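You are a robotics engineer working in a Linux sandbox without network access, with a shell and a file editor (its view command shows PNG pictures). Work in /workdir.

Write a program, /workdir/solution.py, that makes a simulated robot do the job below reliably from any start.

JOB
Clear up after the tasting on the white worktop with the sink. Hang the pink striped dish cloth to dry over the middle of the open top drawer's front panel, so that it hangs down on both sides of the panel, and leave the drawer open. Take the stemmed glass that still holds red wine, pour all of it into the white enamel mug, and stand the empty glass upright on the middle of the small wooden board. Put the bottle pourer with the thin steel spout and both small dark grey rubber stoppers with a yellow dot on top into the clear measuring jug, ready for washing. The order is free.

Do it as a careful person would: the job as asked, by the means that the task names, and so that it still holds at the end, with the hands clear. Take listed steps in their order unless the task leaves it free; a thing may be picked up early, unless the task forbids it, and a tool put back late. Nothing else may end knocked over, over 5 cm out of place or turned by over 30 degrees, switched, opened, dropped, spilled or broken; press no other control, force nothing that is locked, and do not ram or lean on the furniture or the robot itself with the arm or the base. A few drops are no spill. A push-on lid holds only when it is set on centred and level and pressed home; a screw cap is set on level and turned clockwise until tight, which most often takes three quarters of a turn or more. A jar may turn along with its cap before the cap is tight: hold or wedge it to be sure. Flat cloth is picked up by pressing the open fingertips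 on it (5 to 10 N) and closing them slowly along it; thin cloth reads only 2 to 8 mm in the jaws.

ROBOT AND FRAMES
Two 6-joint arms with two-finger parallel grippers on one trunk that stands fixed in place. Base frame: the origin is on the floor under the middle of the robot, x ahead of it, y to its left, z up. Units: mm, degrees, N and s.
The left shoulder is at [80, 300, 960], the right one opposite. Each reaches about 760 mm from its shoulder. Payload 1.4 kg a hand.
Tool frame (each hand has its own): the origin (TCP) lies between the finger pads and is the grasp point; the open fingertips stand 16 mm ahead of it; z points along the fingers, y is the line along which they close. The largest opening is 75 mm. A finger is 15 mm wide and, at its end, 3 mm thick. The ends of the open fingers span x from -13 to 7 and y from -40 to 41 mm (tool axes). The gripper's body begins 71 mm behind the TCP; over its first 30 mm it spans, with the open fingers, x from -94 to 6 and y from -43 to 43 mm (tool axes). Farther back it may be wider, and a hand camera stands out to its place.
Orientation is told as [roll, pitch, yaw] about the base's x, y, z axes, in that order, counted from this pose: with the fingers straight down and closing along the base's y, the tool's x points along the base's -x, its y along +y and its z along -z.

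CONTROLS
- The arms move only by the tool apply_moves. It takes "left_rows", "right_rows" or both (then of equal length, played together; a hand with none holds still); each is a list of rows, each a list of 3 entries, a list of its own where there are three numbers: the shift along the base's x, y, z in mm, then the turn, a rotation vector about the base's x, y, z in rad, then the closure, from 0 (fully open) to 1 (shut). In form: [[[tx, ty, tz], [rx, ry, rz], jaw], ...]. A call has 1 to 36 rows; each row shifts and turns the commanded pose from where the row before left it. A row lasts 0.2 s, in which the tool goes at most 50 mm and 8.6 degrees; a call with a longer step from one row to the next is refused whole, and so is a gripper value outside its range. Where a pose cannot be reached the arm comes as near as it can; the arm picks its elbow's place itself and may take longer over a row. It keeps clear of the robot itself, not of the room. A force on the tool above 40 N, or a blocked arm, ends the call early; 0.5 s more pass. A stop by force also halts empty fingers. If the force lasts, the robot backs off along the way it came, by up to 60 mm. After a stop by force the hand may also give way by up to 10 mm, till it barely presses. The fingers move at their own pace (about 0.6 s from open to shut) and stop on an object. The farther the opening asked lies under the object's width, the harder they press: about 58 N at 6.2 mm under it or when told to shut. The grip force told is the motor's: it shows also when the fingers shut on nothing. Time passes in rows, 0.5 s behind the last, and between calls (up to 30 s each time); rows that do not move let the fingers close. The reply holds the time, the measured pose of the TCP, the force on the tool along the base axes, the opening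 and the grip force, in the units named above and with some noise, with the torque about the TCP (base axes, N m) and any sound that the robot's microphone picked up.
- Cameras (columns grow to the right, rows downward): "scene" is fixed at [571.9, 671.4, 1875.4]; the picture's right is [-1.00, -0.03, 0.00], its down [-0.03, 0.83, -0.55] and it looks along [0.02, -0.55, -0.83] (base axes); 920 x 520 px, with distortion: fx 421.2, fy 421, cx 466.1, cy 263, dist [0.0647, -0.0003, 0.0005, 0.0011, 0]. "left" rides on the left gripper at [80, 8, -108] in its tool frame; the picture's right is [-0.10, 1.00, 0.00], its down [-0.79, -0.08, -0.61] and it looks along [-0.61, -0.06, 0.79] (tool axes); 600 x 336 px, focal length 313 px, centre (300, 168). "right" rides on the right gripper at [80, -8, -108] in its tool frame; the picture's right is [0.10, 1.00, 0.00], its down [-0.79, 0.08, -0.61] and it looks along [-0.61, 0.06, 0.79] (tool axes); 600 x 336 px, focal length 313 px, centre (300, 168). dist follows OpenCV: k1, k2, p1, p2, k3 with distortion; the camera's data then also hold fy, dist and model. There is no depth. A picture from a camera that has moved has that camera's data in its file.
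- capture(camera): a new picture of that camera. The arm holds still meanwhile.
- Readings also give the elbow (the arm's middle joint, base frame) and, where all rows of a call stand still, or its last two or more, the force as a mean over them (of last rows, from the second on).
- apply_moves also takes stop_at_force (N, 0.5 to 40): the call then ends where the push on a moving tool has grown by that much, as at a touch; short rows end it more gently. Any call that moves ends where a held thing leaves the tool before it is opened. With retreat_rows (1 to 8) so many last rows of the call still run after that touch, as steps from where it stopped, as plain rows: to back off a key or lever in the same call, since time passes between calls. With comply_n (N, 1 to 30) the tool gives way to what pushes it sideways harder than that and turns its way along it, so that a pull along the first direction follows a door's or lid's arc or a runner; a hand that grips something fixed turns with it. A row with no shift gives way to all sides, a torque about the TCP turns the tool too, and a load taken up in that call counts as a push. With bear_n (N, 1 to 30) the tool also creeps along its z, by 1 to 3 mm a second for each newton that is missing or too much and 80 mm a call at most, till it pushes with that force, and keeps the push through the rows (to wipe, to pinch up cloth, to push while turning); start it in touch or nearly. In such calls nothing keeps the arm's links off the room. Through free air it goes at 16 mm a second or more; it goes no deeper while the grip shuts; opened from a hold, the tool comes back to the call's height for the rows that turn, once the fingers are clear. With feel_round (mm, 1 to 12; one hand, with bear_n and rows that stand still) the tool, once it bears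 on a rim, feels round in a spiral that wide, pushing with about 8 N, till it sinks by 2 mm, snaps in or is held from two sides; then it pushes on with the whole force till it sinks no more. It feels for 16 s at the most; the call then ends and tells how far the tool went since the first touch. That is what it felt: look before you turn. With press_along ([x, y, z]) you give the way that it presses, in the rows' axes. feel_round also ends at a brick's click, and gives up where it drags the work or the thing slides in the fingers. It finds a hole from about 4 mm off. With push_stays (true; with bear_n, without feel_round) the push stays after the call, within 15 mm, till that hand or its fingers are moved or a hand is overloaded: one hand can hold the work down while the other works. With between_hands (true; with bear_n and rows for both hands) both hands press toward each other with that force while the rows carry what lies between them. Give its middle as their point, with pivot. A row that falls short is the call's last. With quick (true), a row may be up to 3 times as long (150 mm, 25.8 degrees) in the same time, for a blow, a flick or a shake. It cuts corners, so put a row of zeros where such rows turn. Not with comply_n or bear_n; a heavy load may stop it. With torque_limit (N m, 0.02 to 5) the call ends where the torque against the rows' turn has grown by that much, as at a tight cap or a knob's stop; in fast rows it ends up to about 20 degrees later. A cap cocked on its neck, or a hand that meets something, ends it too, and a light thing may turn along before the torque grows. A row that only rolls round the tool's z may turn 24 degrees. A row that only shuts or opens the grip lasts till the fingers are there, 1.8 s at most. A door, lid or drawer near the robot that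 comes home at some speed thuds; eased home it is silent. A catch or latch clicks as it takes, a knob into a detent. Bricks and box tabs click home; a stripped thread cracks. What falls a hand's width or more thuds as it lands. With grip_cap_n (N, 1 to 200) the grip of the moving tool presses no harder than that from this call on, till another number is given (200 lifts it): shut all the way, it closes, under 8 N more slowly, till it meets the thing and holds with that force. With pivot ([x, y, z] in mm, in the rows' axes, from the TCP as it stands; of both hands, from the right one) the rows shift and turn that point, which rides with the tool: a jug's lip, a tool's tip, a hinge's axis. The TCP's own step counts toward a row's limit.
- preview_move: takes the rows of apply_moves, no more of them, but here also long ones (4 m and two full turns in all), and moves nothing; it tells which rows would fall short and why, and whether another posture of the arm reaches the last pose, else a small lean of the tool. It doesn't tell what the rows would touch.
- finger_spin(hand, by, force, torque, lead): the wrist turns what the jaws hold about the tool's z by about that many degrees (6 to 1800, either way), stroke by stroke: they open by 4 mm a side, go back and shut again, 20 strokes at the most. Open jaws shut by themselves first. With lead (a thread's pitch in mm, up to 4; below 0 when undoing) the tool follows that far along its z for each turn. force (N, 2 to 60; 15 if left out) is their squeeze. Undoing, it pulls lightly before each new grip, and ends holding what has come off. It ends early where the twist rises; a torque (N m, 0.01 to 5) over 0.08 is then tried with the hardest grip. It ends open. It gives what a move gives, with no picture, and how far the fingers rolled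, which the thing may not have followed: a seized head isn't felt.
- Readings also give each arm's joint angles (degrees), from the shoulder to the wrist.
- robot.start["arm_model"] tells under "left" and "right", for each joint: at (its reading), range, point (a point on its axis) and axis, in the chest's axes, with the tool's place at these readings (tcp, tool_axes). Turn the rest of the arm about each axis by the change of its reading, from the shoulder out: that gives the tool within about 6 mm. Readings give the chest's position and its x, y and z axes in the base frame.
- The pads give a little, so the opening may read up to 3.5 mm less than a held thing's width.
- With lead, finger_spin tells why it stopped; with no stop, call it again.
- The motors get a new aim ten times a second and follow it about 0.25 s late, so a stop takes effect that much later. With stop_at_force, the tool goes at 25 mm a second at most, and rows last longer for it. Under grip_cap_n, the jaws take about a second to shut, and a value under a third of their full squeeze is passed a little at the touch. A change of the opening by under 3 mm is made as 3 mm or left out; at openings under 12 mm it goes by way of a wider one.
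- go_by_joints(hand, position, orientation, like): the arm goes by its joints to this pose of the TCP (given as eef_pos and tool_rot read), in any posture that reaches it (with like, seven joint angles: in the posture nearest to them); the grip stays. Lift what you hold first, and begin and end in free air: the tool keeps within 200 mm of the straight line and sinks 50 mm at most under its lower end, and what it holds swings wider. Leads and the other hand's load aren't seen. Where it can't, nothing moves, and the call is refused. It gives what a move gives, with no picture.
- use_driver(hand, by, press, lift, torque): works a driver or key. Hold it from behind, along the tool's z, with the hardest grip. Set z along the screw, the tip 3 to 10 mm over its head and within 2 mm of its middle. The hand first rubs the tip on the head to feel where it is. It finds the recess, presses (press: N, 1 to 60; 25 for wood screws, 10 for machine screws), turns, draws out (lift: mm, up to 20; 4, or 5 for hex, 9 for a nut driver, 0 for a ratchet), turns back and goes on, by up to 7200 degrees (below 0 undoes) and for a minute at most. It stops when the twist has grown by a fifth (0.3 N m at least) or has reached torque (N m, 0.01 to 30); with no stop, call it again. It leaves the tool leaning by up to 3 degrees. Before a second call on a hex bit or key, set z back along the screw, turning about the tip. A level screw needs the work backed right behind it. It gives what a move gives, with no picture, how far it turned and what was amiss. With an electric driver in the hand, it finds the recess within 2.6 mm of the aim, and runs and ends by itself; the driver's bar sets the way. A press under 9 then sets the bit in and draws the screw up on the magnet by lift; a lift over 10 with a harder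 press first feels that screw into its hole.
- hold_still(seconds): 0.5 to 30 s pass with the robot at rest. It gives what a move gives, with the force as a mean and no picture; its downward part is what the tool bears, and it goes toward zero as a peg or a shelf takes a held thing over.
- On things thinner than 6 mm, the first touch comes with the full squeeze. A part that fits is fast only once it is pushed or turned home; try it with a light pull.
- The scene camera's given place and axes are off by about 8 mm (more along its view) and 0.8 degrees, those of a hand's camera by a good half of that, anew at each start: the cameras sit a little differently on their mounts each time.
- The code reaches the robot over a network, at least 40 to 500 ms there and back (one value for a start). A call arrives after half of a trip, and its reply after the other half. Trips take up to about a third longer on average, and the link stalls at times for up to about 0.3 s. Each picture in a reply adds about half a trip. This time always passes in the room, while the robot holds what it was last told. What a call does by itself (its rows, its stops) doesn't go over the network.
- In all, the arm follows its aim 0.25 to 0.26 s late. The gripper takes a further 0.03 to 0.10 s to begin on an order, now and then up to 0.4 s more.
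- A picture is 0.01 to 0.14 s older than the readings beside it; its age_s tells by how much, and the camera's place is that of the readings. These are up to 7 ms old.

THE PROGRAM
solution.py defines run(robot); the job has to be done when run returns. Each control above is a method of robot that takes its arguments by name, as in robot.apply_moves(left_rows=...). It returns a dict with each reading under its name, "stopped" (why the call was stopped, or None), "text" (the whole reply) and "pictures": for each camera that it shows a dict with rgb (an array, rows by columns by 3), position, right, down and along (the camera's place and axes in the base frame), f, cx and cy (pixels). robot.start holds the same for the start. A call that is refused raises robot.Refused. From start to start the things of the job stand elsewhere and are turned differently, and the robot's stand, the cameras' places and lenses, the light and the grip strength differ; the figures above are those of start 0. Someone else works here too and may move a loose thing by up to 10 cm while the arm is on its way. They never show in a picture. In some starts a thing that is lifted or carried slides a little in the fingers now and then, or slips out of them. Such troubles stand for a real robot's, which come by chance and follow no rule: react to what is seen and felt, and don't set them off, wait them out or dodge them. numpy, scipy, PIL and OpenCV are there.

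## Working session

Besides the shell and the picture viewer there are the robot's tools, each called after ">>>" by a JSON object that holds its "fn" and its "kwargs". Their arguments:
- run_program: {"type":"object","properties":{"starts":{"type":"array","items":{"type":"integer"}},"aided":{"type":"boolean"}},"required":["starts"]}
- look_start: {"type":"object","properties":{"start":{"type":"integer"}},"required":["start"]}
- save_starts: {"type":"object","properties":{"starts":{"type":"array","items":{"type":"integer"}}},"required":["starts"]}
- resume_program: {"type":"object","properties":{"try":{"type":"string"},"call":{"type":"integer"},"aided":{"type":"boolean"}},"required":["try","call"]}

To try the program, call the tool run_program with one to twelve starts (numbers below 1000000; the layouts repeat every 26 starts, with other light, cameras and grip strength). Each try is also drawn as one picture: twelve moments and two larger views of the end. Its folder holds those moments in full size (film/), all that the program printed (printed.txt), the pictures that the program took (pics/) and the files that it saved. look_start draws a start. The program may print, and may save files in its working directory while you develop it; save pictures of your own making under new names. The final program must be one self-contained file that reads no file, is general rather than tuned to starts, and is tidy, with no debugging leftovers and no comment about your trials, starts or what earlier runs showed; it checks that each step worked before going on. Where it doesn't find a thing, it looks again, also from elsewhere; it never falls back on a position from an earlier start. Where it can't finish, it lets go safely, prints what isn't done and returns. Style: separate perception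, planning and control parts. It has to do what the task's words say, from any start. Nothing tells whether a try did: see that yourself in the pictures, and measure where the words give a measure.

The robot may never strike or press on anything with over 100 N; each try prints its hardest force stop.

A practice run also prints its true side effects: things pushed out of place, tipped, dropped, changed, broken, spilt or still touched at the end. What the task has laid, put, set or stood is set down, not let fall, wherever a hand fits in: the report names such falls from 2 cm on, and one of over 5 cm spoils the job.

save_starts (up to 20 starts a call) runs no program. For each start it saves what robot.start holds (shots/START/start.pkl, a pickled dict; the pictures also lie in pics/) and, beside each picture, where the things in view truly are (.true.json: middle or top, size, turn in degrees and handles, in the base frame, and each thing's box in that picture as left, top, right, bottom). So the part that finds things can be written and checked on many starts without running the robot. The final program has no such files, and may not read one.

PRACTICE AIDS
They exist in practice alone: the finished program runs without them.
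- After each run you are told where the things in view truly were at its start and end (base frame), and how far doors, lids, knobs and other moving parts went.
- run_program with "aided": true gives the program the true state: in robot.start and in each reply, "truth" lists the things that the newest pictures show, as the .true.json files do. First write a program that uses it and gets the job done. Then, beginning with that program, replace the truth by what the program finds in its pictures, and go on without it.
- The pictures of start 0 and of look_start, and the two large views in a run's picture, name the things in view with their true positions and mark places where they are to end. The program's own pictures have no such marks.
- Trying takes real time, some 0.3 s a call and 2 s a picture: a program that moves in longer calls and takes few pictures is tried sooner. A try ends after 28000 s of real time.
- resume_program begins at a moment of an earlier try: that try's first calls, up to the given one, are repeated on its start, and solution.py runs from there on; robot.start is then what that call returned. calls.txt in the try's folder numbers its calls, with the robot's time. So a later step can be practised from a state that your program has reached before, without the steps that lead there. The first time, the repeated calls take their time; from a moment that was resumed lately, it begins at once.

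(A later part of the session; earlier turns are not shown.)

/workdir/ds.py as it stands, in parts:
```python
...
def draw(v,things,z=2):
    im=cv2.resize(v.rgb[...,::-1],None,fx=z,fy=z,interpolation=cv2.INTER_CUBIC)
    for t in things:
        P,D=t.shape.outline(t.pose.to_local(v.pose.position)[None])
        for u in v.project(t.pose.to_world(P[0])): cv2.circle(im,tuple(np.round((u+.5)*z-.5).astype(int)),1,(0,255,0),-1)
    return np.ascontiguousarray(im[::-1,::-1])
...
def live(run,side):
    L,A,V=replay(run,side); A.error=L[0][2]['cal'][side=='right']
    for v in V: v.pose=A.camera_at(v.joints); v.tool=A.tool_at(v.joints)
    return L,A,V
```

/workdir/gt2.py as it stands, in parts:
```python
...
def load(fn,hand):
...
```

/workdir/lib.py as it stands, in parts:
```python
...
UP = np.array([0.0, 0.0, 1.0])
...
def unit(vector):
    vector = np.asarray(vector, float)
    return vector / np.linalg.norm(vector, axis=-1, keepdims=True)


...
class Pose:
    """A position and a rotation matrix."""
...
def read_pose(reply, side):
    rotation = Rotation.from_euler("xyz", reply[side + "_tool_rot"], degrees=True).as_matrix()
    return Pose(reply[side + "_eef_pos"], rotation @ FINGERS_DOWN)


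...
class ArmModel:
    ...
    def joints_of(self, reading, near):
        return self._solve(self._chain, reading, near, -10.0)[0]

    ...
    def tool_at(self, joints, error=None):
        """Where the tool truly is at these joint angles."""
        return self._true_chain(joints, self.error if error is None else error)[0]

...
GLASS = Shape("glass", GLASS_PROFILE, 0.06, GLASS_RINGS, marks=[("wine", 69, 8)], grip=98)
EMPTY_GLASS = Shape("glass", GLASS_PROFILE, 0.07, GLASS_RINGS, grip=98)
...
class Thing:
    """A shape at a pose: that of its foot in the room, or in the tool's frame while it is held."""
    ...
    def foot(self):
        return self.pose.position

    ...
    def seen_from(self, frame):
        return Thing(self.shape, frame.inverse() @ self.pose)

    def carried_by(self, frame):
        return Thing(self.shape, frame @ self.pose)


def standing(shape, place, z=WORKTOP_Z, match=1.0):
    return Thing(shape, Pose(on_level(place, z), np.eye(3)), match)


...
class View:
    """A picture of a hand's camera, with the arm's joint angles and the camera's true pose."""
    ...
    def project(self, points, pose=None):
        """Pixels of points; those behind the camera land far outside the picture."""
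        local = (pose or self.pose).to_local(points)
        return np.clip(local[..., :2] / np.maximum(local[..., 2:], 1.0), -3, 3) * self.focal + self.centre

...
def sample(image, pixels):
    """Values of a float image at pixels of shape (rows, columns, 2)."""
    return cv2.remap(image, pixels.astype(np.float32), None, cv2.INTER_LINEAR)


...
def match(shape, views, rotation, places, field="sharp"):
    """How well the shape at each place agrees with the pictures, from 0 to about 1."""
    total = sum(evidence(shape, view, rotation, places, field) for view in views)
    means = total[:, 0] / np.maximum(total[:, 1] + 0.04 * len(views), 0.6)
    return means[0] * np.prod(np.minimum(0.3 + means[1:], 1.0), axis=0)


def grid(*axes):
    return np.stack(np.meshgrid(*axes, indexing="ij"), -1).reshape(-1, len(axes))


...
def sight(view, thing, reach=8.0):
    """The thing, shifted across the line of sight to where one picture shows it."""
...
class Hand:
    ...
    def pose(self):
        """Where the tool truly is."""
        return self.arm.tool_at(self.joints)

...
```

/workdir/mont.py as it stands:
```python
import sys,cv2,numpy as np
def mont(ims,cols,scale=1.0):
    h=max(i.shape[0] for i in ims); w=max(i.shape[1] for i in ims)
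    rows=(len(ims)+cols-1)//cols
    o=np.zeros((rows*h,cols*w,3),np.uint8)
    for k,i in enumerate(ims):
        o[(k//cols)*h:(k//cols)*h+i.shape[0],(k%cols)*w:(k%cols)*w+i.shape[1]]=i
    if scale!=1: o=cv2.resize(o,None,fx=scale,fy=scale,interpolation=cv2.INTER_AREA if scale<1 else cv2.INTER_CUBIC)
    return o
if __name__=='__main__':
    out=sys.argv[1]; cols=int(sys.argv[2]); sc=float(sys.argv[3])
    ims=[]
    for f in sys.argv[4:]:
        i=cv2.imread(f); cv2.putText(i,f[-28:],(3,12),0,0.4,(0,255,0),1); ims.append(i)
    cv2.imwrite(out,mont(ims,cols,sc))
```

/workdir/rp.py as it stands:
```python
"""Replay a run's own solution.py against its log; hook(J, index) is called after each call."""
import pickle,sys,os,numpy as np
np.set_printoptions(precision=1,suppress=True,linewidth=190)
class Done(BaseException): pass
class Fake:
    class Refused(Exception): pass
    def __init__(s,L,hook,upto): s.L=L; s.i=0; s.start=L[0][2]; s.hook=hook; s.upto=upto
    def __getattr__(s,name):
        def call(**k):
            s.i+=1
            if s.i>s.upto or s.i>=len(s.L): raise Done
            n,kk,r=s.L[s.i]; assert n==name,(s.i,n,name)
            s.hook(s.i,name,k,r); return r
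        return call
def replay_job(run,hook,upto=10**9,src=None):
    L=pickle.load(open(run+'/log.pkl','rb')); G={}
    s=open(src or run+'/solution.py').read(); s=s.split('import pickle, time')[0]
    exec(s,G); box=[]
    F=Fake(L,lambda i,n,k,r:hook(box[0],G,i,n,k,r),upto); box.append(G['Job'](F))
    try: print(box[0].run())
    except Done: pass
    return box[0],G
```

View /workdir/v/a.png

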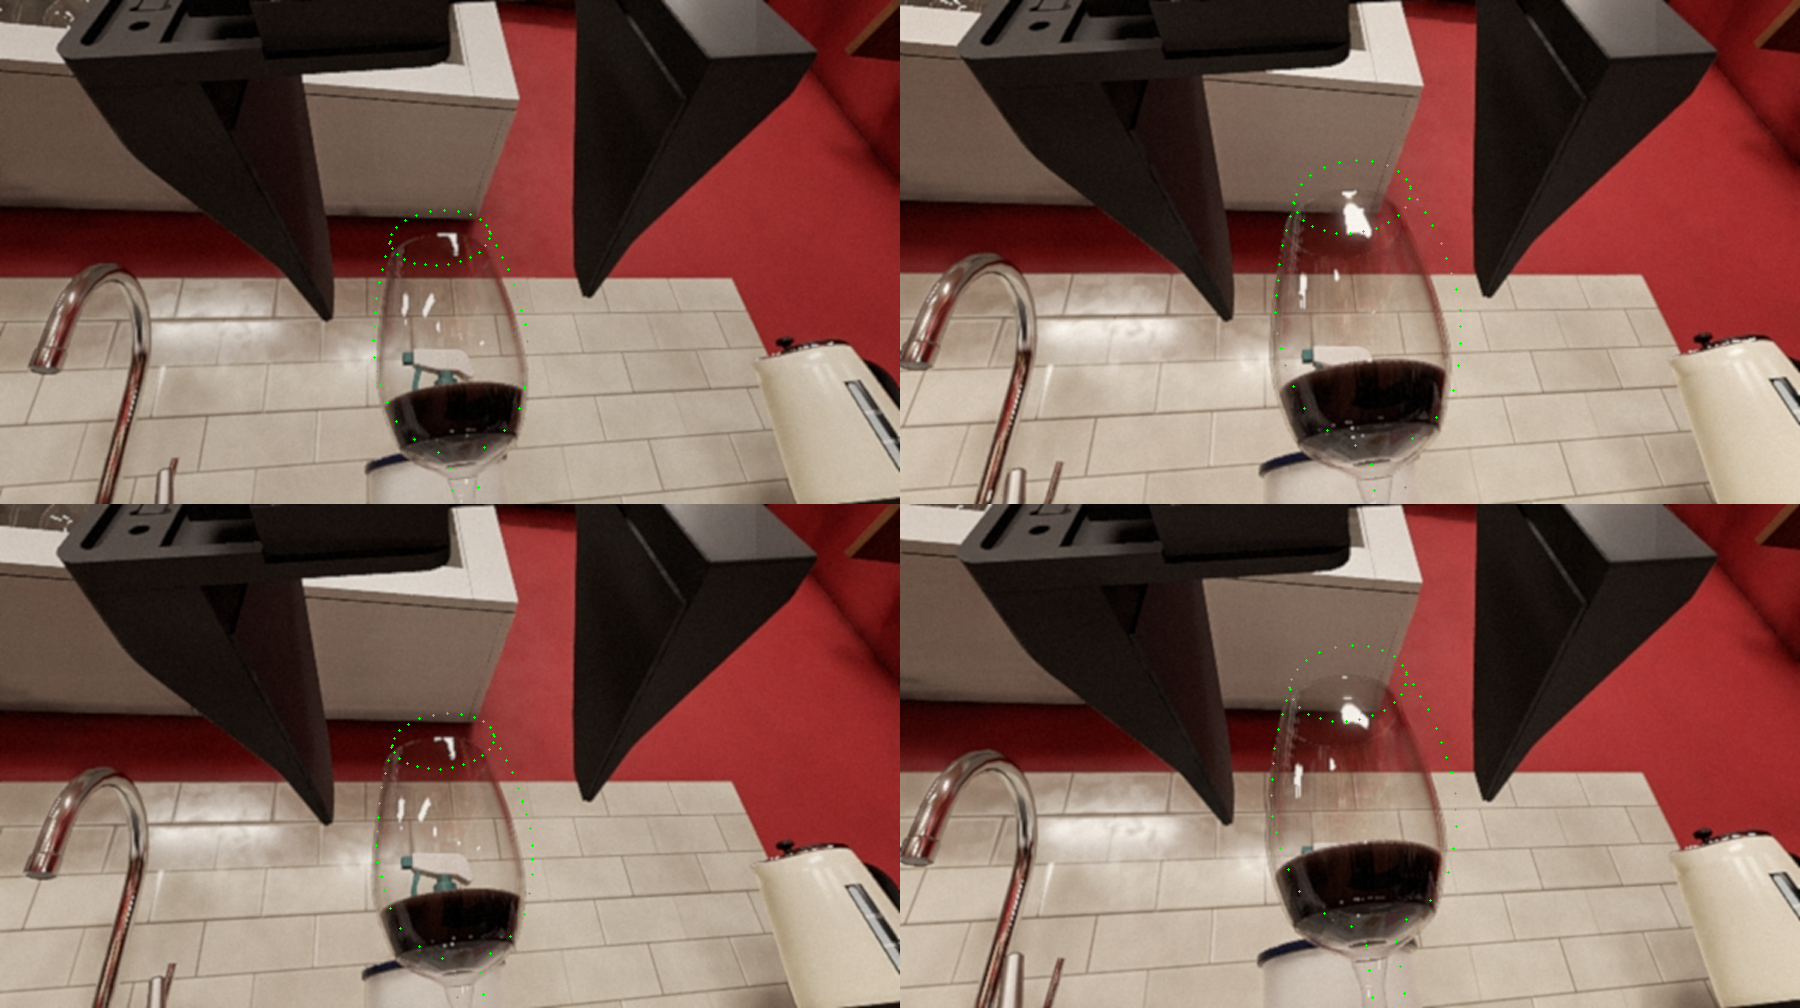

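```bash
cd /workdir; cat > e54.py <<'E'
from ds import *
import re
for run in sys.argv[1:]:
    try: txt=open(run+'/detail.txt').read()
    except: continue
    m=re.search(r'get_bearings.*?glass\[\s*([\d.]+)\s+([\d.]+)',txt)
    if not m: continue
    calls=[int(c) for c in re.findall(r'#(\d+) sight glass',txt)][:2]
    if not calls: continue
    L,A,V=live(run,'left'); t=standing(GLASS,np.array([float(m[1]),float(m[2])]))
    out=run[5:]+f' {t.foot[:2]}'
    for c in calls:
        v=[v for v in V if v.call>=c][0]
        s=sight(v,t,12.0)
        line=unit(t.middle-v.pose.position); side=unit(np.cross(line,v.pose.rotation[:,1])); up=np.cross(line,side)
        st=np.linspace(-12,12,17); sh=grid(st,st,np.arange(-20,21,4.0))@[side,up,line]
        sc=match(GLASS,[v],np.eye(3),t.foot+sh); 
        out+=f' | {s.foot-t.foot} {s.match:.2f} -> {sh[sc.argmax()]} {sc.max():.2f}'
    print(out,flush=True)
E
python3 e54.py runs/026_* runs/025_* runs/024_* runs/021_*; python3 - <<'E'
import json,glob
for f in glob.glob('/workdir/shots/10/pics/*scene*.true.json'):
    for t in json.load(open(f)): print(t)
E
```

```text
026_start318 [649. 151.] | [-0.2 -0.8 -0.1] 0.12 -> [10.5 -4.5  4.1] 0.17 | [0.4 1.7 0.2] 0.10 -> [ 7.4 -0.6  3.7] 0.16
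026_start320 [647. 201.] | [ 0.2  0.1 -0.8] 0.11 -> [11.7 -1.1  2.9] 0.30 | [0.4 3.3 1.2] 0.07 -> [11.5 -1.3  3.6] 0.17
026_start321 [651. 202.] | [-0.8 -0.2  3.3] 0.15 -> [ 2.7 -0.9  5.3] 0.16 | [-0.4 -0.9  0.7] 0.12 -> [ 5.6 -1.8  9.2] 0.16
026_start322 [642. 201.] | [0.6 4.1 1.3] 0.09 -> [16.  -3.2  0.7] 0.26 | [-1.2  6.   9.9] 0.05 -> [17.2  0.7  0.5] 0.22
026_start323 [650. 149.] | [0. 0. 0.] 0.11 -> [ 7.1 -2.2  3.4] 0.18 | [ 1.   0.8 -2.4] 0.07 -> [10.4 -1.9  6.6] 0.17
026_start336 [648. 202.] | [-0.2 -0.1  0.8] 0.14 -> [ 7.2 -1.7  3.3] 0.21 | [ 1.   0.2 -3.3] 0.07 -> [10.4 -2.7  6.2] 0.17
026_start341 [652. 199.] | [-0.2 -0.1  0.8] 0.13 -> [10.7 -4.2  4.1] 0.21 | [0.1 1.6 1. ] 0.12 -> [ 7.2 -3.3  2.1] 0.19
026_start367 [652. 200.] | [0. 0. 0.] 0.11 -> [ 7.2 -1.6  3.5] 0.21 | [-0.6  2.4  3.5] 0.09 -> [13.3 -1.9 10.6] 0.16
025_start310 [645. 202.] | [0.4 2.5 0.2] 0.11 -> [11.5 -2.2  2.5] 0.24 | [0.1 1.6 1. ] 0.08 -> [11.9  1.8  4.8] 0.17
025_start315 [652. 199.] | [0.2 0.8 0.1] 0.13 -> [ 7.4 -0.4  3.7] 0.21 | [ 1.8  1.  -4.8] 0.12 -> [ 7.2 -0.4  4. ] 0.20
025_start319 [646. 201.] | [ 0.9  2.6 -1.4] 0.12 -> [12.  -0.8  1.8] 0.23 | [ 1.7  6.7 -0.1] 0.09 -> [9.3 2.7 0.2] 0.22
025_start335 [649. 200.] | [ 0.1 -1.6 -1.9] 0.10 -> [11.2 -4.   2.4] 0.25 | [-0.3 -1.7 -0.2] 0.10 -> [12.  -1.   1.9] 0.18
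024_start310 [647. 202.] | [0.3 1.7 0.2] 0.15 -> [11.2 -2.3  3.9] 0.23 | [-0.1  0.8  0.9] 0.10 -> [11.5  0.5  4.7] 0.20
024_start311 [651. 200.] | [-0.4 -0.9  0.7] 0.16 -> [10.8 -3.9  4.2] 0.20 | [ 0.4 -0.8 -1.7] 0.14 -> [ 7.1 -1.6  3.7] 0.24
024_start312 [649. 201.] | [-0.8 -1.   2.4] 0.14 -> [ 6.9 -1.5  4.9] 0.21 | [ 0.2  0.  -0.8] 0.13 -> [ 7.1 -1.4  3.7] 0.21
024_start313 [650. 200.] | [-0.4 -0.1  1.7] 0.15 -> [10.8 -3.9  4.1] 0.20 | [-0.2  1.6  1.8] 0.11 -> [ 7.4 -0.2  3.8] 0.20
024_start314 [652. 200.] | [-1.1  1.3  6. ] 0.13 -> [ 7.3 -1.6  3.2] 0.23 | [-0.3  1.5  2.7] 0.09 -> [7.4 1.1 5.1] 0.18
024_start315 [651. 200.] | [0.2 0.8 0.1] 0.10 -> [ 7.4 -0.4  3.7] 0.19 | [ 1.4  2.6 -2.1] 0.13 -> [ 8.2 -0.4  1.2] 0.17
024_start316 [654. 199.] | [-0.7 -1.   2.4] 0.19 -> [ 6.4 -3.3  5.9] 0.21 | [-0.6 -0.1  2.5] 0.14 -> [ 2.7 -1.   5.3] 0.17
024_start317 [650. 201.] | [-0.4 -0.1  1.7] 0.11 -> [11.1 -2.6  4.1] 0.19 | [ 0.4  0.9 -0.7] 0.09 -> [ 7.  -0.4  5.1] 0.15
021_start300 [651. 201.] | [-1.2 -0.2  4.1] 0.15 -> [ 9.8 -4.1  7.3] 0.18 | [-1.3 -0.2  4.1] 0.12 -> [ 6.1 -1.8  6.7] 0.17
021_start301 [653. 200.] | [-0.6 -0.9  1.6] 0.23 -> [ 3.2 -2.5  2.1] 0.29 | [-0.4 -0.9  0.7] 0.15 -> [ 3.4 -1.   2.4] 0.19
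021_start302 [650. 201.] | [-0.1  0.8  0.9] 0.13 -> [10.9 -2.5  4.6] 0.22 | [ 1.3  0.9 -3.1] 0.12 -> [ 7.2 -0.2  4.1] 0.19
021_start305 [649. 201.] | [0. 0. 0.] 0.15 -> [ 7.3 -1.8  3.2] 0.26 | [-0.1  0.8  0.9] 0.10 -> [17.4 -7.4  7.8] 0.16
021_start306 [650. 198.] | [ 0.  -0.8 -0.9] 0.14 -> [ 7.3 -1.7  3.1] 0.23 | [ 0.7  0.1 -2.5] 0.12 -> [ 7.1 -1.7  3.6] 0.17
021_start307 [655. 151.] | [-1.6 -0.3  6.7] 0.17 -> [ 8.6 -5.4 11.1] 0.19 | [-1.3  0.6  5.9] 0.15 -> [ 8.7 -4.2 11.5] 0.17
021_start308 [651. 201.] | [-0.5 -0.2  2.5] 0.15 -> [ 6.5 -2.   7.3] 0.20 | [-0.2 -0.   0.8] 0.12 -> [ 7.2 -0.4  4.9] 0.16
021_start309 [648. 199.] | [-0.3 -1.7 -0.2] 0.16 -> [ 7.1 -3.2  2.9] 0.22 | [ 0.8 -0.7 -3.4] 0.11 -> [ 7.1 -1.7  3.6] 0.21
time_s
things
```

```bash
cd /workdir; cat src/a_model.py
```

```text
"""Clear up after a wine tasting: hang the cloth, empty the glass, collect the small parts.

Parts: geometry and arm model, perception, planning, control, and the job itself.
Lengths are in mm and angles in degrees unless a name or a comment says otherwise.
"""
from collections import Counter, namedtuple
from contextlib import suppress
from functools import cached_property, partial
from itertools import product

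import cv2
import numpy as np
from scipy.optimize import least_squares
from scipy.spatial import ConvexHull
from scipy.spatial.transform import Rotation

# ======================================================================================
# Geometry and arm model
# ======================================================================================

WORKTOP_Z = 910.0
UP = np.array([0.0, 0.0, 1.0])
FINGERS_DOWN = np.diag([-1.0, 1.0, -1.0])
FULL_OPENING = 75.0
FINGERTIPS = np.array([[5.8, -39.4, 16.0], [5.8, 39.4, 16.0]])
CAMERA_PLACE = {"left": np.array([80.0, 8.0, -108.0]), "right": np.array([80.0, -8.0, -108.0])}


class StepFailed(Exception):
    """A step of the job could not be done."""


def unit(vector):
    vector = np.asarray(vector, float)
    return vector / np.linalg.norm(vector, axis=-1, keepdims=True)


def turn(vector):
    """Rotation matrix of a rotation vector in degrees."""
    return cv2.Rodrigues(np.radians(np.asarray(vector, float)))[0]


def turn_vector(rotation):
    """Rotation vector, in degrees, of a rotation matrix."""
    return np.degrees(Rotation.from_matrix(rotation).as_rotvec())


def tool_rotation(yaw, pitch, roll=0.0):
    """Tool axes with the fingers raised by pitch from straight down, toward the heading yaw."""
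    return turn([0, 0, yaw]) @ turn([0, -pitch, 0]) @ FINGERS_DOWN @ turn([0, 0, roll])


def heading(yaw):
    return np.array([np.cos(np.radians(yaw)), np.sin(np.radians(yaw)), 0.0])


def bearing(vector):
    return float(np.degrees(np.arctan2(vector[1], vector[0])))


def on_level(point, z):
    return np.array([point[0], point[1], z], float)


def ground_distance(a, b):
    return float(np.hypot(a[0] - b[0], a[1] - b[1]))


class Pose:
    """A position and a rotation matrix."""

    def __init__(self, position, rotation):
        self.position = np.array(position, float)
        self.rotation = np.array(rotation, float)

    def __matmul__(self, other):
        return Pose(self.to_world(other.position), self.rotation @ other.rotation)

    def inverse(self):
        return Pose(-self.position @ self.rotation, self.rotation.T)

    def to_world(self, points):
        return np.asarray(points, float) @ self.rotation.T + self.position

    def to_local(self, points):
        return (np.asarray(points, float) - self.position) @ self.rotation

    def shifted(self, shift):
        return Pose(self.position + shift, self.rotation)

    def step_to(self, other):
        """Shift and rotation vector that lead to the other pose."""
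        return other.position - self.position, turn_vector(other.rotation @ self.rotation.T)

    def toward(self, other, share):
        shift, swing = self.step_to(other)
        return Pose(self.position + share * shift, turn(share * swing) @ self.rotation)


def read_pose(reply, side):
    rotation = Rotation.from_euler("xyz", reply[side + "_tool_rot"], degrees=True).as_matrix()
    return Pose(reply[side + "_eef_pos"], rotation @ FINGERS_DOWN)


def picture_pose(picture):
    axes = np.array([picture["right"], picture["down"], picture["along"]], float).T
    return Pose(picture["position"], Rotation.from_matrix(axes).as_matrix())


class ArmModel:
    """Kinematics of one arm, and the errors that lie between its readings and the truth."""

    JOINTS, FIXED_JOINT = [0, 1, 3, 4, 5, 6], 2
    ELBOW = 2
    OFFSET, SAG, SHIFT = slice(0, 6), slice(6, 9), slice(9, 12)
    MOUNT_SHIFT, MOUNT_TURN = slice(12, 15), slice(15, 18)
    USUAL_ERROR = np.r_[0, -0.6, 0, 0, 0, 0, 0.5, 0.3, 0.6, np.zeros(9)]
    ERROR_SPREAD = np.r_[0.5, 0.6, 0.6, 4, 3, 4, 0.2, 0.3, 0.6, 30, 20, 15, 3, 3, 5, 0.3, 0.3, 0.3]

    def __init__(self, start, side):
        data = start["arm_model"][side]
        chest = Pose(start["chest position"], np.array(start["chest axes"]).T)
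        self.side = side
        self.home = np.array(data["at"], float)[self.JOINTS]
        self.limits = np.array(data["range"], float)[self.JOINTS]
        self.pivots = chest.to_world(np.array(data["point"])[self.JOINTS])
        self.axes = unit(np.array(data["axis"])[self.JOINTS] @ chest.rotation.T)
        self.home_pose = read_pose(start, side)
        camera = picture_pose(start["pictures"][side])
        self.mount = Pose(CAMERA_PLACE[side], self.home_pose.rotation.T @ camera.rotation)
        self.reading_bias = camera.position - self.home_pose.to_world(self.mount.position)
        self.error = self.USUAL_ERROR.copy()

    def _chain(self, joints):
        rotation, shift = np.eye(3), np.zeros(3)
        pivots, axes = np.empty((6, 3)), np.empty((6, 3))
        for i in range(6):
            pivots[i], axes[i] = rotation @ self.pivots[i] + shift, rotation @ self.axes[i]
            rotation = rotation @ turn(self.axes[i] * (joints[i] - self.home[i]))
            shift = pivots[i] - rotation @ self.pivots[i]
        return Pose(shift, rotation) @ self.home_pose, pivots, axes

    def _true_chain(self, joints, error):
        pose, pivots, axes = self._chain(joints)
        lever = pose.to_world([-44.0, 0.0, -130.0]) - pivots[1:4]
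        load = (axes[1:4, 1] * lever[:, 0] - axes[1:4, 0] * lever[:, 1]) / 300.0
        bent = joints + error[self.OFFSET]
        bent[1:4] += error[self.SAG] * load
        pose, pivots, axes = self._chain(bent)
        return pose.shifted(error[self.SHIFT]), pivots + error[self.SHIFT], axes

    def _solve(self, chain, goal, joints, margin):
        low, high = self.limits[:, 0] + margin, self.limits[:, 1] - margin
        joints = np.clip(joints, low, high)
        for _ in range(25):
            pose, pivots, axes = chain(joints)
            shift, swing = pose.step_to(goal)
            miss = np.r_[shift, 200.0 * np.radians(swing)]
            if np.linalg.norm(miss) < 0.1:
                return joints, True
            jacobian = np.vstack([np.cross(axes, pose.position - pivots).T, 200.0 * axes.T])
            damped = jacobian @ jacobian.T + 9.0 * np.eye(6)
            step = np.degrees(jacobian.T @ np.linalg.solve(damped, miss))
            joints = np.clip(joints + step * min(1.0, 25.0 / np.abs(step).max()), low, high)
        return joints, False

    def reading_at(self, joints):
        """The tool pose that the robot reads at these joint angles."""
        return self._chain(joints)[0]

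    def joints_of(self, reading, near):
        return self._solve(self._chain, reading, near, -10.0)[0]

    def joints_of_picture(self, picture, near):
        camera = picture_pose(picture).shifted(-self.reading_bias)
        return self.joints_of(camera @ self.mount.inverse(), near)

    def tool_at(self, joints, error=None):
        """Where the tool truly is at these joint angles."""
        return self._true_chain(joints, self.error if error is None else error)[0]

    def true_mount(self, error=None):
        error = self.error if error is None else error
        return self.mount @ Pose(error[self.MOUNT_SHIFT], turn(error[self.MOUNT_TURN]))

    def camera_at(self, joints, error=None):
        return self.tool_at(joints, error) @ self.true_mount(error)

    def joints_for(self, goal, near=None, margin=1.0):
        """Joint angles that truly bring the tool to the goal, or None if it is out of reach."""
        joints, found = self._solve(lambda q: self._true_chain(q, self.error), goal,
                                    self.home if near is None else near, margin)
        return joints if found else None

    def torques(self, joints, weight):
        """Joint torques (N m) of a weight (N) at the tool."""
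        pose, pivots, axes = self._chain(joints)
        return np.cross(axes, pose.position - pivots) @ (-weight * UP) / 1000.0

    def bearing_of(self, point):
        """Heading from the arm's base to a point."""
        return bearing(np.asarray(point)[:2] - self.pivots[0, :2] - self.error[self.SHIFT][:2])
```

```bash
cd /workdir; ls runs/026_start322 runs/026_start322/film; python3 - <<'E'
import json,glob
for f in glob.glob('/workdir/shots/10/pics/*scene*.true.json'):
    for t in json.load(open(f))['things']: print(t)
E
cat e52.py e48.py
```

```text
runs/026_start322:
calls.txt
detail.txt
film
film.png
log.pkl
pics
printed.txt
solution.py

runs/026_start322/film:
00_0s.png
01_22s.png
02_40s.png
03_81s.png
04_108s.png
05_136s.png
06_168s.png
07_211s.png
08_257s.png
09_326s.png
10_385s.png
11_473s.png
{'name': 'dish cloth', 'centre': [721.0, -199.0, 911.0], 'corners': [[873.0, -53.0, 911.0], [571.0, -51.0, 910.0], [563.0, -354.0, 907.0], [865.0, -357.0, 911.0]], 'top_z': 912.0, 'own_corners': [[563.0, -354.0, 907.0], [865.0, -357.0, 911.0], [873.0, -53.0, 911.0], [571.0, -51.0, 910.0]], 'lies_open': 1.0, 'box': [417, 145, 578, 269]}
{'name': 'used tasting glass', 'centre': [650.0, 200.0, 986.0], 'size': [68.0, 66.0, 152.0], 'yaw': 0.0, 'tilt': 0, 'foot_top_z': [910.0, 1062.0], 'box': [415, 289, 449, 348]}
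{'name': 'enamel mug', 'centre': [785.0, 190.0, 950.0], 'size': [118.0, 86.0, 80.0], 'yaw': 0.0, 'tilt': 0, 'foot_top_z': [910.0, 990.0], 'handles': [[842.0, 190.0, 961.0]], 'box': [362, 269, 410, 320]}
{'name': 'wooden box lid', 'centre': [691.0, 33.0, 915.0], 'size': [160.0, 100.0, 10.0], 'yaw': 27.0, 'tilt': 0, 'foot_top_z': [910.0, 920.0], 'box': [422, 249, 493, 292]}
{'name': 'vacuum stopper', 'centre': [610.0, 280.0, 927.0], 'size': [34.0, 34.0, 34.0], 'yaw': 0.0, 'tilt': 0, 'foot_top_z': [910.0, 944.0], 'box': [419, 359, 436, 377]}
{'name': 'measuring jug', 'centre': [626.0, 475.0, 984.0], 'size': [173.0, 120.0, 145.0], 'yaw': 90.0, 'tilt': 2, 'foot_top_z': [910.0, 1059.0], 'handles': [[626.0, 555.0, 991.0]], 'box': [312, 386, 393, 491]}
{'name': 'vacuum stopper', 'centre': [610.0, 340.0, 927.0], 'size': [34.0, 34.0, 34.0], 'yaw': 0.0, 'tilt': 0, 'foot_top_z': [910.0, 944.0], 'box': [401, 383, 419, 401]}
{'name': 'bottle pourer', 'centre': [687.0, 310.0, 948.0], 'size': [32.0, 32.0, 71.0], 'yaw': 0.0, 'tilt': 3, 'foot_top_z': [912.0, 984.0], 'box': [380, 353, 396, 370]}
{'name': 'top drawer', 'centre': [674.0, -209.0, 787.0], 'handles': [[429.0, -209.0, 805.0]], 'moves': 'slides', 'axis': [-1.0, 0.0, 0.0], 'now': 150.0, 'shut_open': [0.0, 475.0], 'box': [481, 174, 619, 366]}
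{'name': 'opened wine bottle', 'centre': [355.0, -665.0, 1030.0], 'size': [75.0, 75.0, 300.0], 'yaw': 180.0, 'tilt': 0, 'foot_top_z': [880.0, 1180.0], 'box': [681, 55, 748, 144]}
{'name': 'opened wine bottle', 'centre': [245.0, -665.0, 1030.0], 'size': [75.0, 75.0, 300.0], 'yaw': 180.0, 'tilt': 0, 'foot_top_z': [880.0, 1180.0], 'box': [723, 69, 799, 178]}
from ds import *
import os
R=tool_rotation(0,83); nominal=Thing(EMPTY_GLASS,Pose([-2,0,-98.],np.eye(3))).seen_from(Pose(np.zeros(3),R))
for run in sys.argv[1:]:
    if not os.path.exists(run+'/log.pkl'): continue
    try: L,A,V=live(run,'left')
    except Exception as e: continue
    s=run[5:]; held=nominal
    for v in V:
        if 54<v.width<68:
            c=[t for t in (v.truth or []) if 'tasting glass' in t['name']]
            tr=v.tool.to_local(c[0]['centre'])-nominal.middle if c else None
            held=sight_in_hand(v,held,v.tool); e=held.middle-nominal.middle
            s+=f' | w{v.width:.1f} '+(f'T({tr[0]:.0f},{tr[2]:.0f}) ' if c else '')+f'({e[0]:.0f},{e[2]:.0f})'
    print(s)
from rp import *
import cv2
from mont import mont
run=sys.argv[1]; upto=int(sys.argv[2])
L=pickle.load(open(run+'/log.pkl','rb')); G={}
s=open(run+'/solution.py').read().split('import pickle, time')[0]; exec(s,G)
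REC=[]; f=G['sight_in_hand']
def g(view,held,tool):
    r=f(view,held,tool); REC.append((F.i,view,held,tool,r)); return r
G['sight_in_hand']=g
F=Fake(L,lambda *a:None,upto); J=G['Job'](F)
try: J.run()
except Done: pass
out=[]; ims=[]
for i,v,held,tool,r in REC:
    im=cv2.resize(v.rgb[...,::-1],None,fx=2,fy=2,interpolation=cv2.INTER_CUBIC)
    for t,c in ((REC[0][2],(255,0,0)),(r,(0,255,0))):
        t=t.carried_by(tool); P,D=t.shape.outline(t.pose.to_local(v.pose.position)[None])
        for u in v.project(t.pose.to_world(P[0])): cv2.circle(im,tuple(np.round((u+.5)*2-.5).astype(int)),2,c,-1)
    im=np.ascontiguousarray(im[::-1,::-1][:,280:920]); cv2.putText(im,str(i),(3,24),0,0.8,(0,255,0),2); ims.append(im)
    out.append((i,v.rgb,v.pose.position,v.pose.rotation,held.pose.position,held.pose.rotation,tool.position,tool.rotation))
cv2.imwrite('v/a.png',mont(ims[:4],2))
```

```bash
cd /workdir; cat > e55.py <<'E'
from ds import *
import re
def fit(shape,v,pose,frame,rng):
    best=np.zeros(3)
    for span,n in ((1,9),(0.25,7)):
        sh=best+grid(*[np.linspace(-r*span,r*span,n) for r in rng])
        sc=match(shape,[v],pose.rotation,pose.position+sh@frame); best=sh[sc.argmax()]
    return best,sc.max()
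for run in sys.argv[1:]:
    try: txt=open(run+'/detail.txt').read()
    except: continue
    m=re.search(r'get_bearings.*?glass\[\s*([\d.]+)\s+([\d.]+)',txt)
    if not m: continue
    calls=[int(c) for c in re.findall(r'#(\d+) sight glass',txt)][:2]
    if not calls: continue
    L,A,V=live(run,'left'); t=standing(GLASS,np.array([float(m[1]),float(m[2])]))
    out=run[5:]+f' {t.foot[:2]}'
    for c in calls:
        v=[v for v in V if v.call>=c][0]
        line=unit(t.middle-v.pose.position); side=unit(np.cross(line,v.pose.rotation[:,1])); up=np.cross(line,side); F=np.array([side,up,line])
        st=np.linspace(-12,12,17); sh=grid(st,st,np.arange(-8,25,2.0))@F
        sc=match(GLASS,[v],np.eye(3),t.foot+sh); 
        out+=f' | {sh[sc.argmax()]} {sc.max():.2f}'
    # in hand
    g=[i for i,(n,k,r) in enumerate(L) if k.get('grip_cap_n')==30.0]
    if g:
        r=L[g[0]][2]; q=A.joints_of(read_pose(r,'left'),np.array(r['left_joint angles'])[A.JOINTS]); held=Thing(EMPTY_GLASS,t.pose).seen_from(A.tool_at(q))
        out+=f' grip at {held.grip}'
        for v in [v for v in V if v.call>g[0] and 54<v.width<68][:3]:
            p=v.tool@held.pose; f=v.tool.rotation[:,2]*[1,1,0]; f=unit(f); F=np.array([f,np.cross(UP,f),UP])
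            sh=grid(np.arange(-8,22,1.5),np.arange(-5,5.1,1),np.arange(-14,14,1.5))
            sc=match(EMPTY_GLASS,[v],p.rotation,p.position+sh@F); out+=f' || {sh[sc.argmax()]} {sc.max():.2f}'
    print(out,flush=True)
E
python3 e55.py runs/026_* runs/025_* runs/024_*
```

```text
026_start318 [649. 151.] | [ 8.7 -4.   3.7] 0.17 | [ 8.8 -2.6  4.2] 0.16 grip at [ 3.9 -1.7 -3.9] || [ 2.5  2.  -2. ] 0.16 || [14.5  5.   4. ] 0.17 || [ 1.  2. -5.] 0.19
026_start320 [647. 201.] | [11.7 -1.1  2.9] 0.30 | [11.5 -1.3  3.6] 0.17 grip at [ 3.4 -3.7 -3.9] || [ 7.   3.  -3.5] 0.22 || [ 4.   0.  -6.5] 0.18 || [ 4.  4. -5.] 0.18
026_start321 [651. 202.] | [ 2.7 -0.9  5.3] 0.16 | [ 5.6 -1.8  9.2] 0.16 grip at [ 2.8  1.2 -4. ] || [-0.5 -1.  -3.5] 0.16 || [ 1. -1.  1.] 0.16 || [-2. -1. -5.] 0.17
026_start322 [642. 201.] | [17.9 -3.6  1.2] 0.26 | [15.3  1.2 -0. ] 0.22
026_start323 [650. 149.] | [ 8.9 -2.8  3.9] 0.18 | [ 8.6 -1.3  6. ] 0.17 grip at [-0.9  0.9 -5.1] || [ 2.5 -1.  -3.5] 0.16 || [-0.5 -4.  -3.5] 0.12 || [-3.5 -3.  -8. ] 0.12
026_start336 [648. 202.] | [ 7.2 -1.7  3.3] 0.21 | [10.4 -2.7  6.2] 0.17 grip at [-0.8  1.  -5.6] || [13.  -2.   2.5] 0.15 || [ 2.5 -2.  -2. ] 0.15 || [ 1. -1. -5.] 0.16
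026_start341 [652. 199.] | [ 8.8 -3.7  3.7] 0.21 | [ 7.2 -3.3  2.1] 0.19 grip at [ 2.8 -0.8 -4.4] || [ 1.  0. -5.] 0.18 || [-0.5 -2.  -5. ] 0.20 || [-0.5  1.  -5. ] 0.17
026_start367 [652. 200.] | [ 7.2 -1.6  3.5] 0.21 | [19.4 -6.6 15.5] 0.17 grip at [ 4.7 -1.3 -2.7] || [-0.5  1.  -5. ] 0.21 || [ 1.   3.  -3.5] 0.18 || [-0.5  1.  -5. ] 0.19
025_start310 [645. 202.] | [11.5 -2.2  2.5] 0.24 | [13.7  1.4  5.2] 0.18 grip at [ 2.7 -2.1 -1.9] || [ 7.  2. -2.] 0.22 || [ 5.5 -1.  -5. ] 0.16 || [13.   3.  -6.5] 0.17
025_start315 [652. 199.] | [ 7.4 -0.4  3.7] 0.21 | [ 7.2 -0.4  4. ] 0.20 grip at [ 0.2 -1.2 -3. ] || [ 4.   0.  -0.5] 0.14 || [ 1. -2. -5.] 0.19 || [ 1. -2. -5.] 0.18
025_start319 [646. 201.] | [12.  -0.8  1.8] 0.23 | [11.1  2.2  0.8] 0.22 grip at [ 1.6 -7.3 -3.2] || [10.   5.  -0.5] 0.15 || [ 5.5  4.  -8. ] 0.18 || [ 8.5  4.  -0.5] 0.15
025_start335 [649. 200.] | [ 9.2 -3.6  1.9] 0.26 | [ 6.1 -1.2  0.1] 0.18 grip at [ 2.9  2.  -1.9] || [ 4. -2. -5.] 0.17 || [ 4.   0.  -3.5] 0.14 || [-0.5 -2.  -8. ] 0.16
024_start310 [647. 202.] | [ 9.6 -1.8  2.1] 0.24 | [11.5  0.5  4.7] 0.20 grip at [ 2.7 -0.7 -1.7] || [ 4.   1.  -3.5] 0.22
024_start311 [651. 200.] | [10.8 -3.9  4.2] 0.20 | [ 7.1 -1.6  3.7] 0.24 grip at [-0.   1.4 -2.8] || [-0.5 -1.  -3.5] 0.16 || [4.  0.  2.5] 0.16 || [-0.5 -1.  -5. ] 0.17
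024_start312 [649. 201.] | [ 6.9 -1.5  4.9] 0.21 | [ 5.2 -1.1  3.1] 0.23 grip at [ 1.9  0.7 -3.6] || [19. -1. 13.] 0.16 || [17.5  5.  11.5] 0.13 || [ 1. -1. -5.] 0.17
024_start313 [650. 200.] | [ 8.9 -3.5  3.6] 0.20 | [5.5 0.2 3.2] 0.20 grip at [ 3.1 -0.8 -1.4] || [-0.5  1.  -3.5] 0.16 || [-0.5 -2.  -5. ] 0.17 || [-2.  1. -5.] 0.14
024_start314 [652. 200.] | [ 7.3 -1.6  3.2] 0.23 | [7.4 1.1 5.1] 0.18 grip at [ 5.1 -1.4 -1.3] || [-0.5  1.  -3.5] 0.18 || [ 1.   2.  -0.5] 0.15 || [-0.5  2.  -3.5] 0.17
024_start315 [651. 200.] | [ 9.3 -0.8  4.2] 0.19 | [6.3 0.1 0.6] 0.17 grip at [ 0.1 -2.6 -3. ] || [ 2.5  3.  -3.5] 0.15 || [ 2.5  0.  -5. ] 0.18 || [ 1.  -1.  -6.5] 0.15
024_start316 [654. 199.] | [ 8.  -5.2  6.1] 0.21 | [ 2.7 -1.   5.3] 0.17 grip at [ 4.7  1.4 -0.8] || [-3.5 -2.  -2. ] 0.16 || [-3.5 -3.  -2. ] 0.16 || [-3.5 -2.  -2. ] 0.15
024_start317 [650. 201.] | [ 9.2 -2.2  3.7] 0.20 | [ 7.  -0.4  5.1] 0.15 grip at [ 1.2 -0.8 -1.2] || [ 2.5  0.  -2. ] 0.17 || [ 1.  -2.  -3.5] 0.17 || [-0.5 -1.  -5. ] 0.14
```

```bash
cd /workdir; cat > e56.py <<'E'
from ds import *
import re
ims=[]
for run,foot in (('runs/026_start341',(652,199)),('runs/024_start311',(651,200))):
    txt=open(run+'/detail.txt').read(); calls=[int(c) for c in re.findall(r'#(\d+) sight glass',txt)][:2]
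    L,A,V=live(run,'left'); t=standing(GLASS,np.array(foot,float))
    for c in calls+[calls[1]+1]:
        v=[v for v in V if v.call>=c][0]
        tt=t
        if c not in calls:
            g=[i for i,(n,k,r) in enumerate(L) if k.get('grip_cap_n')==30.0]
            r=L[g[0]][2]; q=A.joints_of(read_pose(r,'left'),np.array(r['left_joint angles'])[A.JOINTS]); tt=Thing(EMPTY_GLASS,t.pose).seen_from(A.tool_at(q)).carried_by(v.tool)
        im=draw(v,[tt],3); ims.append(np.ascontiguousarray(im[200:,600:1200]))
cv2.imwrite('v/a.png',mont(ims,3))
E
python3 e56.py
```

```text
(no output)
```

View /workdir/v/a.png

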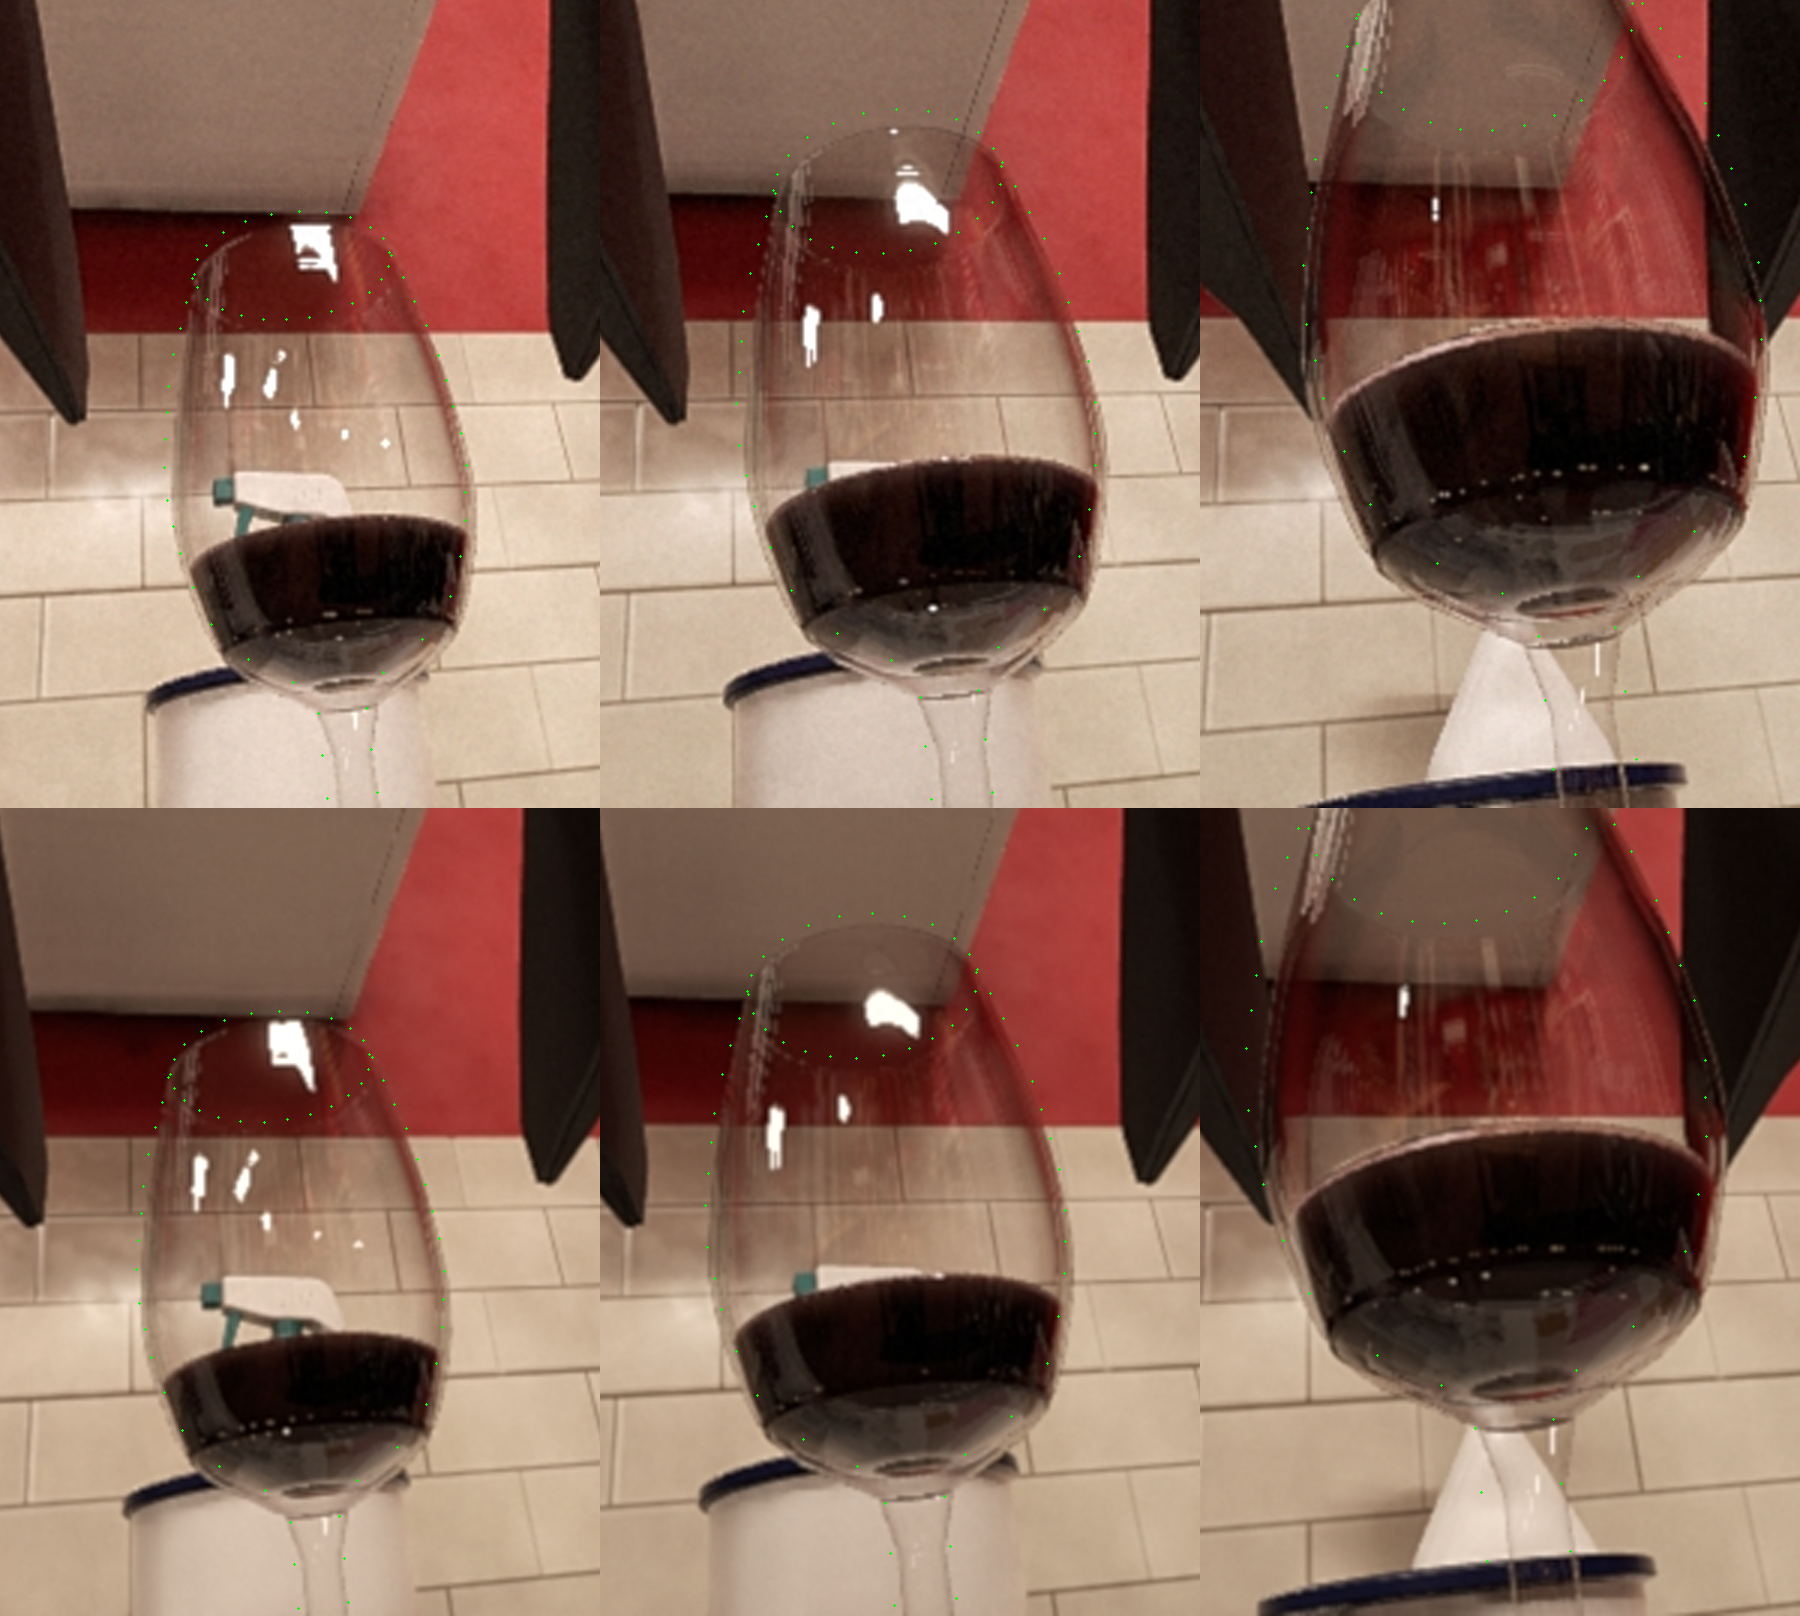

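```bash
cd /workdir; cat > e57.py <<'E'
from ds import *
import re
D=[]
for run in sorted(glob.glob('runs/02[1456]_*')):
    try: txt=open(run+'/detail.txt').read()
    except: continue
    m=re.search(r'get_bearings.*?glass\[\s*([\d.]+)\s+([\d.]+)',txt)
    calls=[int(c) for c in re.findall(r'#(\d+) sight glass',txt)][:2]
    if not m or not calls: continue
    L,A,V=live(run,'left'); foot=np.array([float(m[1]),float(m[2]),910.])
    near=[[v for v in V if v.call>=c][0] for c in calls]; far=V[:7]
    g=[i for i,(n,k,r) in enumerate(L) if k.get('grip_cap_n')==30.0]; hand=[]; held=None
    if g:
        r=L[g[0]][2]; q=A.joints_of(read_pose(r,'left'),np.array(r['left_joint angles'])[A.JOINTS]); held=A.tool_at(q)
        hand=[v for v in V if v.call>g[0] and 54<v.width<68][:3]
    def pack(v): return dict(rgb=v.rgb,f=v.focal,c=v.centre,p=v.pose.position,R=v.pose.rotation,hidden=v.hidden,tp=v.tool.position,tR=v.tool.rotation,call=v.call)
    D.append(dict(run=run,foot=foot,near=list(map(pack,near)),far=list(map(pack,far)),hand=list(map(pack,hand)),grip=held and (held.position,held.rotation)))
pickle.dump(D,open('glassviews.pkl','wb')); print(len(D))
E
python3 e57.py
cat > e58.py <<'E'
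from ds import *
def unpack(d):
    v=View(dict(rgb=d['rgb'],f=d['f'],cx=d['c'][0]+.5,cy=d['c'][1]+.5),None,Pose(d['p'],d['R'])); v.hidden=d['hidden']; v.tool=Pose(d['tp'],d['tR']); v.call=d['call']; return v
def load():
    D=pickle.load(open('glassviews.pkl','rb'))
    for d in D:
        for k in ('near','far','hand'): d[k]=list(map(unpack,d[k]))
    return D
if __name__=='__main__':
    D=load(); ims=[]
    # rectified silhouettes: mean edge strength in the (z, r) plane through the axis, facing the camera
    zs=np.arange(160,35,-0.2); rs=np.arange(-42,42,0.2)
    for d in D[:30:3]:
        v=d['near'][0]; foot=np.array([650,d['foot'][1],910.]); e=v.pose.position-foot; side=unit(np.cross(UP,e))
        P=foot+zs[:,None,None]*UP+rs[None,:,None]*side
        ims.append(sample(v.rgb[...,::-1].astype(np.float32),v.project(P)).astype(np.uint8))
        for z in range(40,161,10): cv2.line(ims[-1],(0,int((160-z)*5)),(12,int((160-z)*5)),(0,255,0))
    cv2.imwrite('v/a.png',mont(ims[:8],4))
E
python3 e58.py
```

```text
28
```

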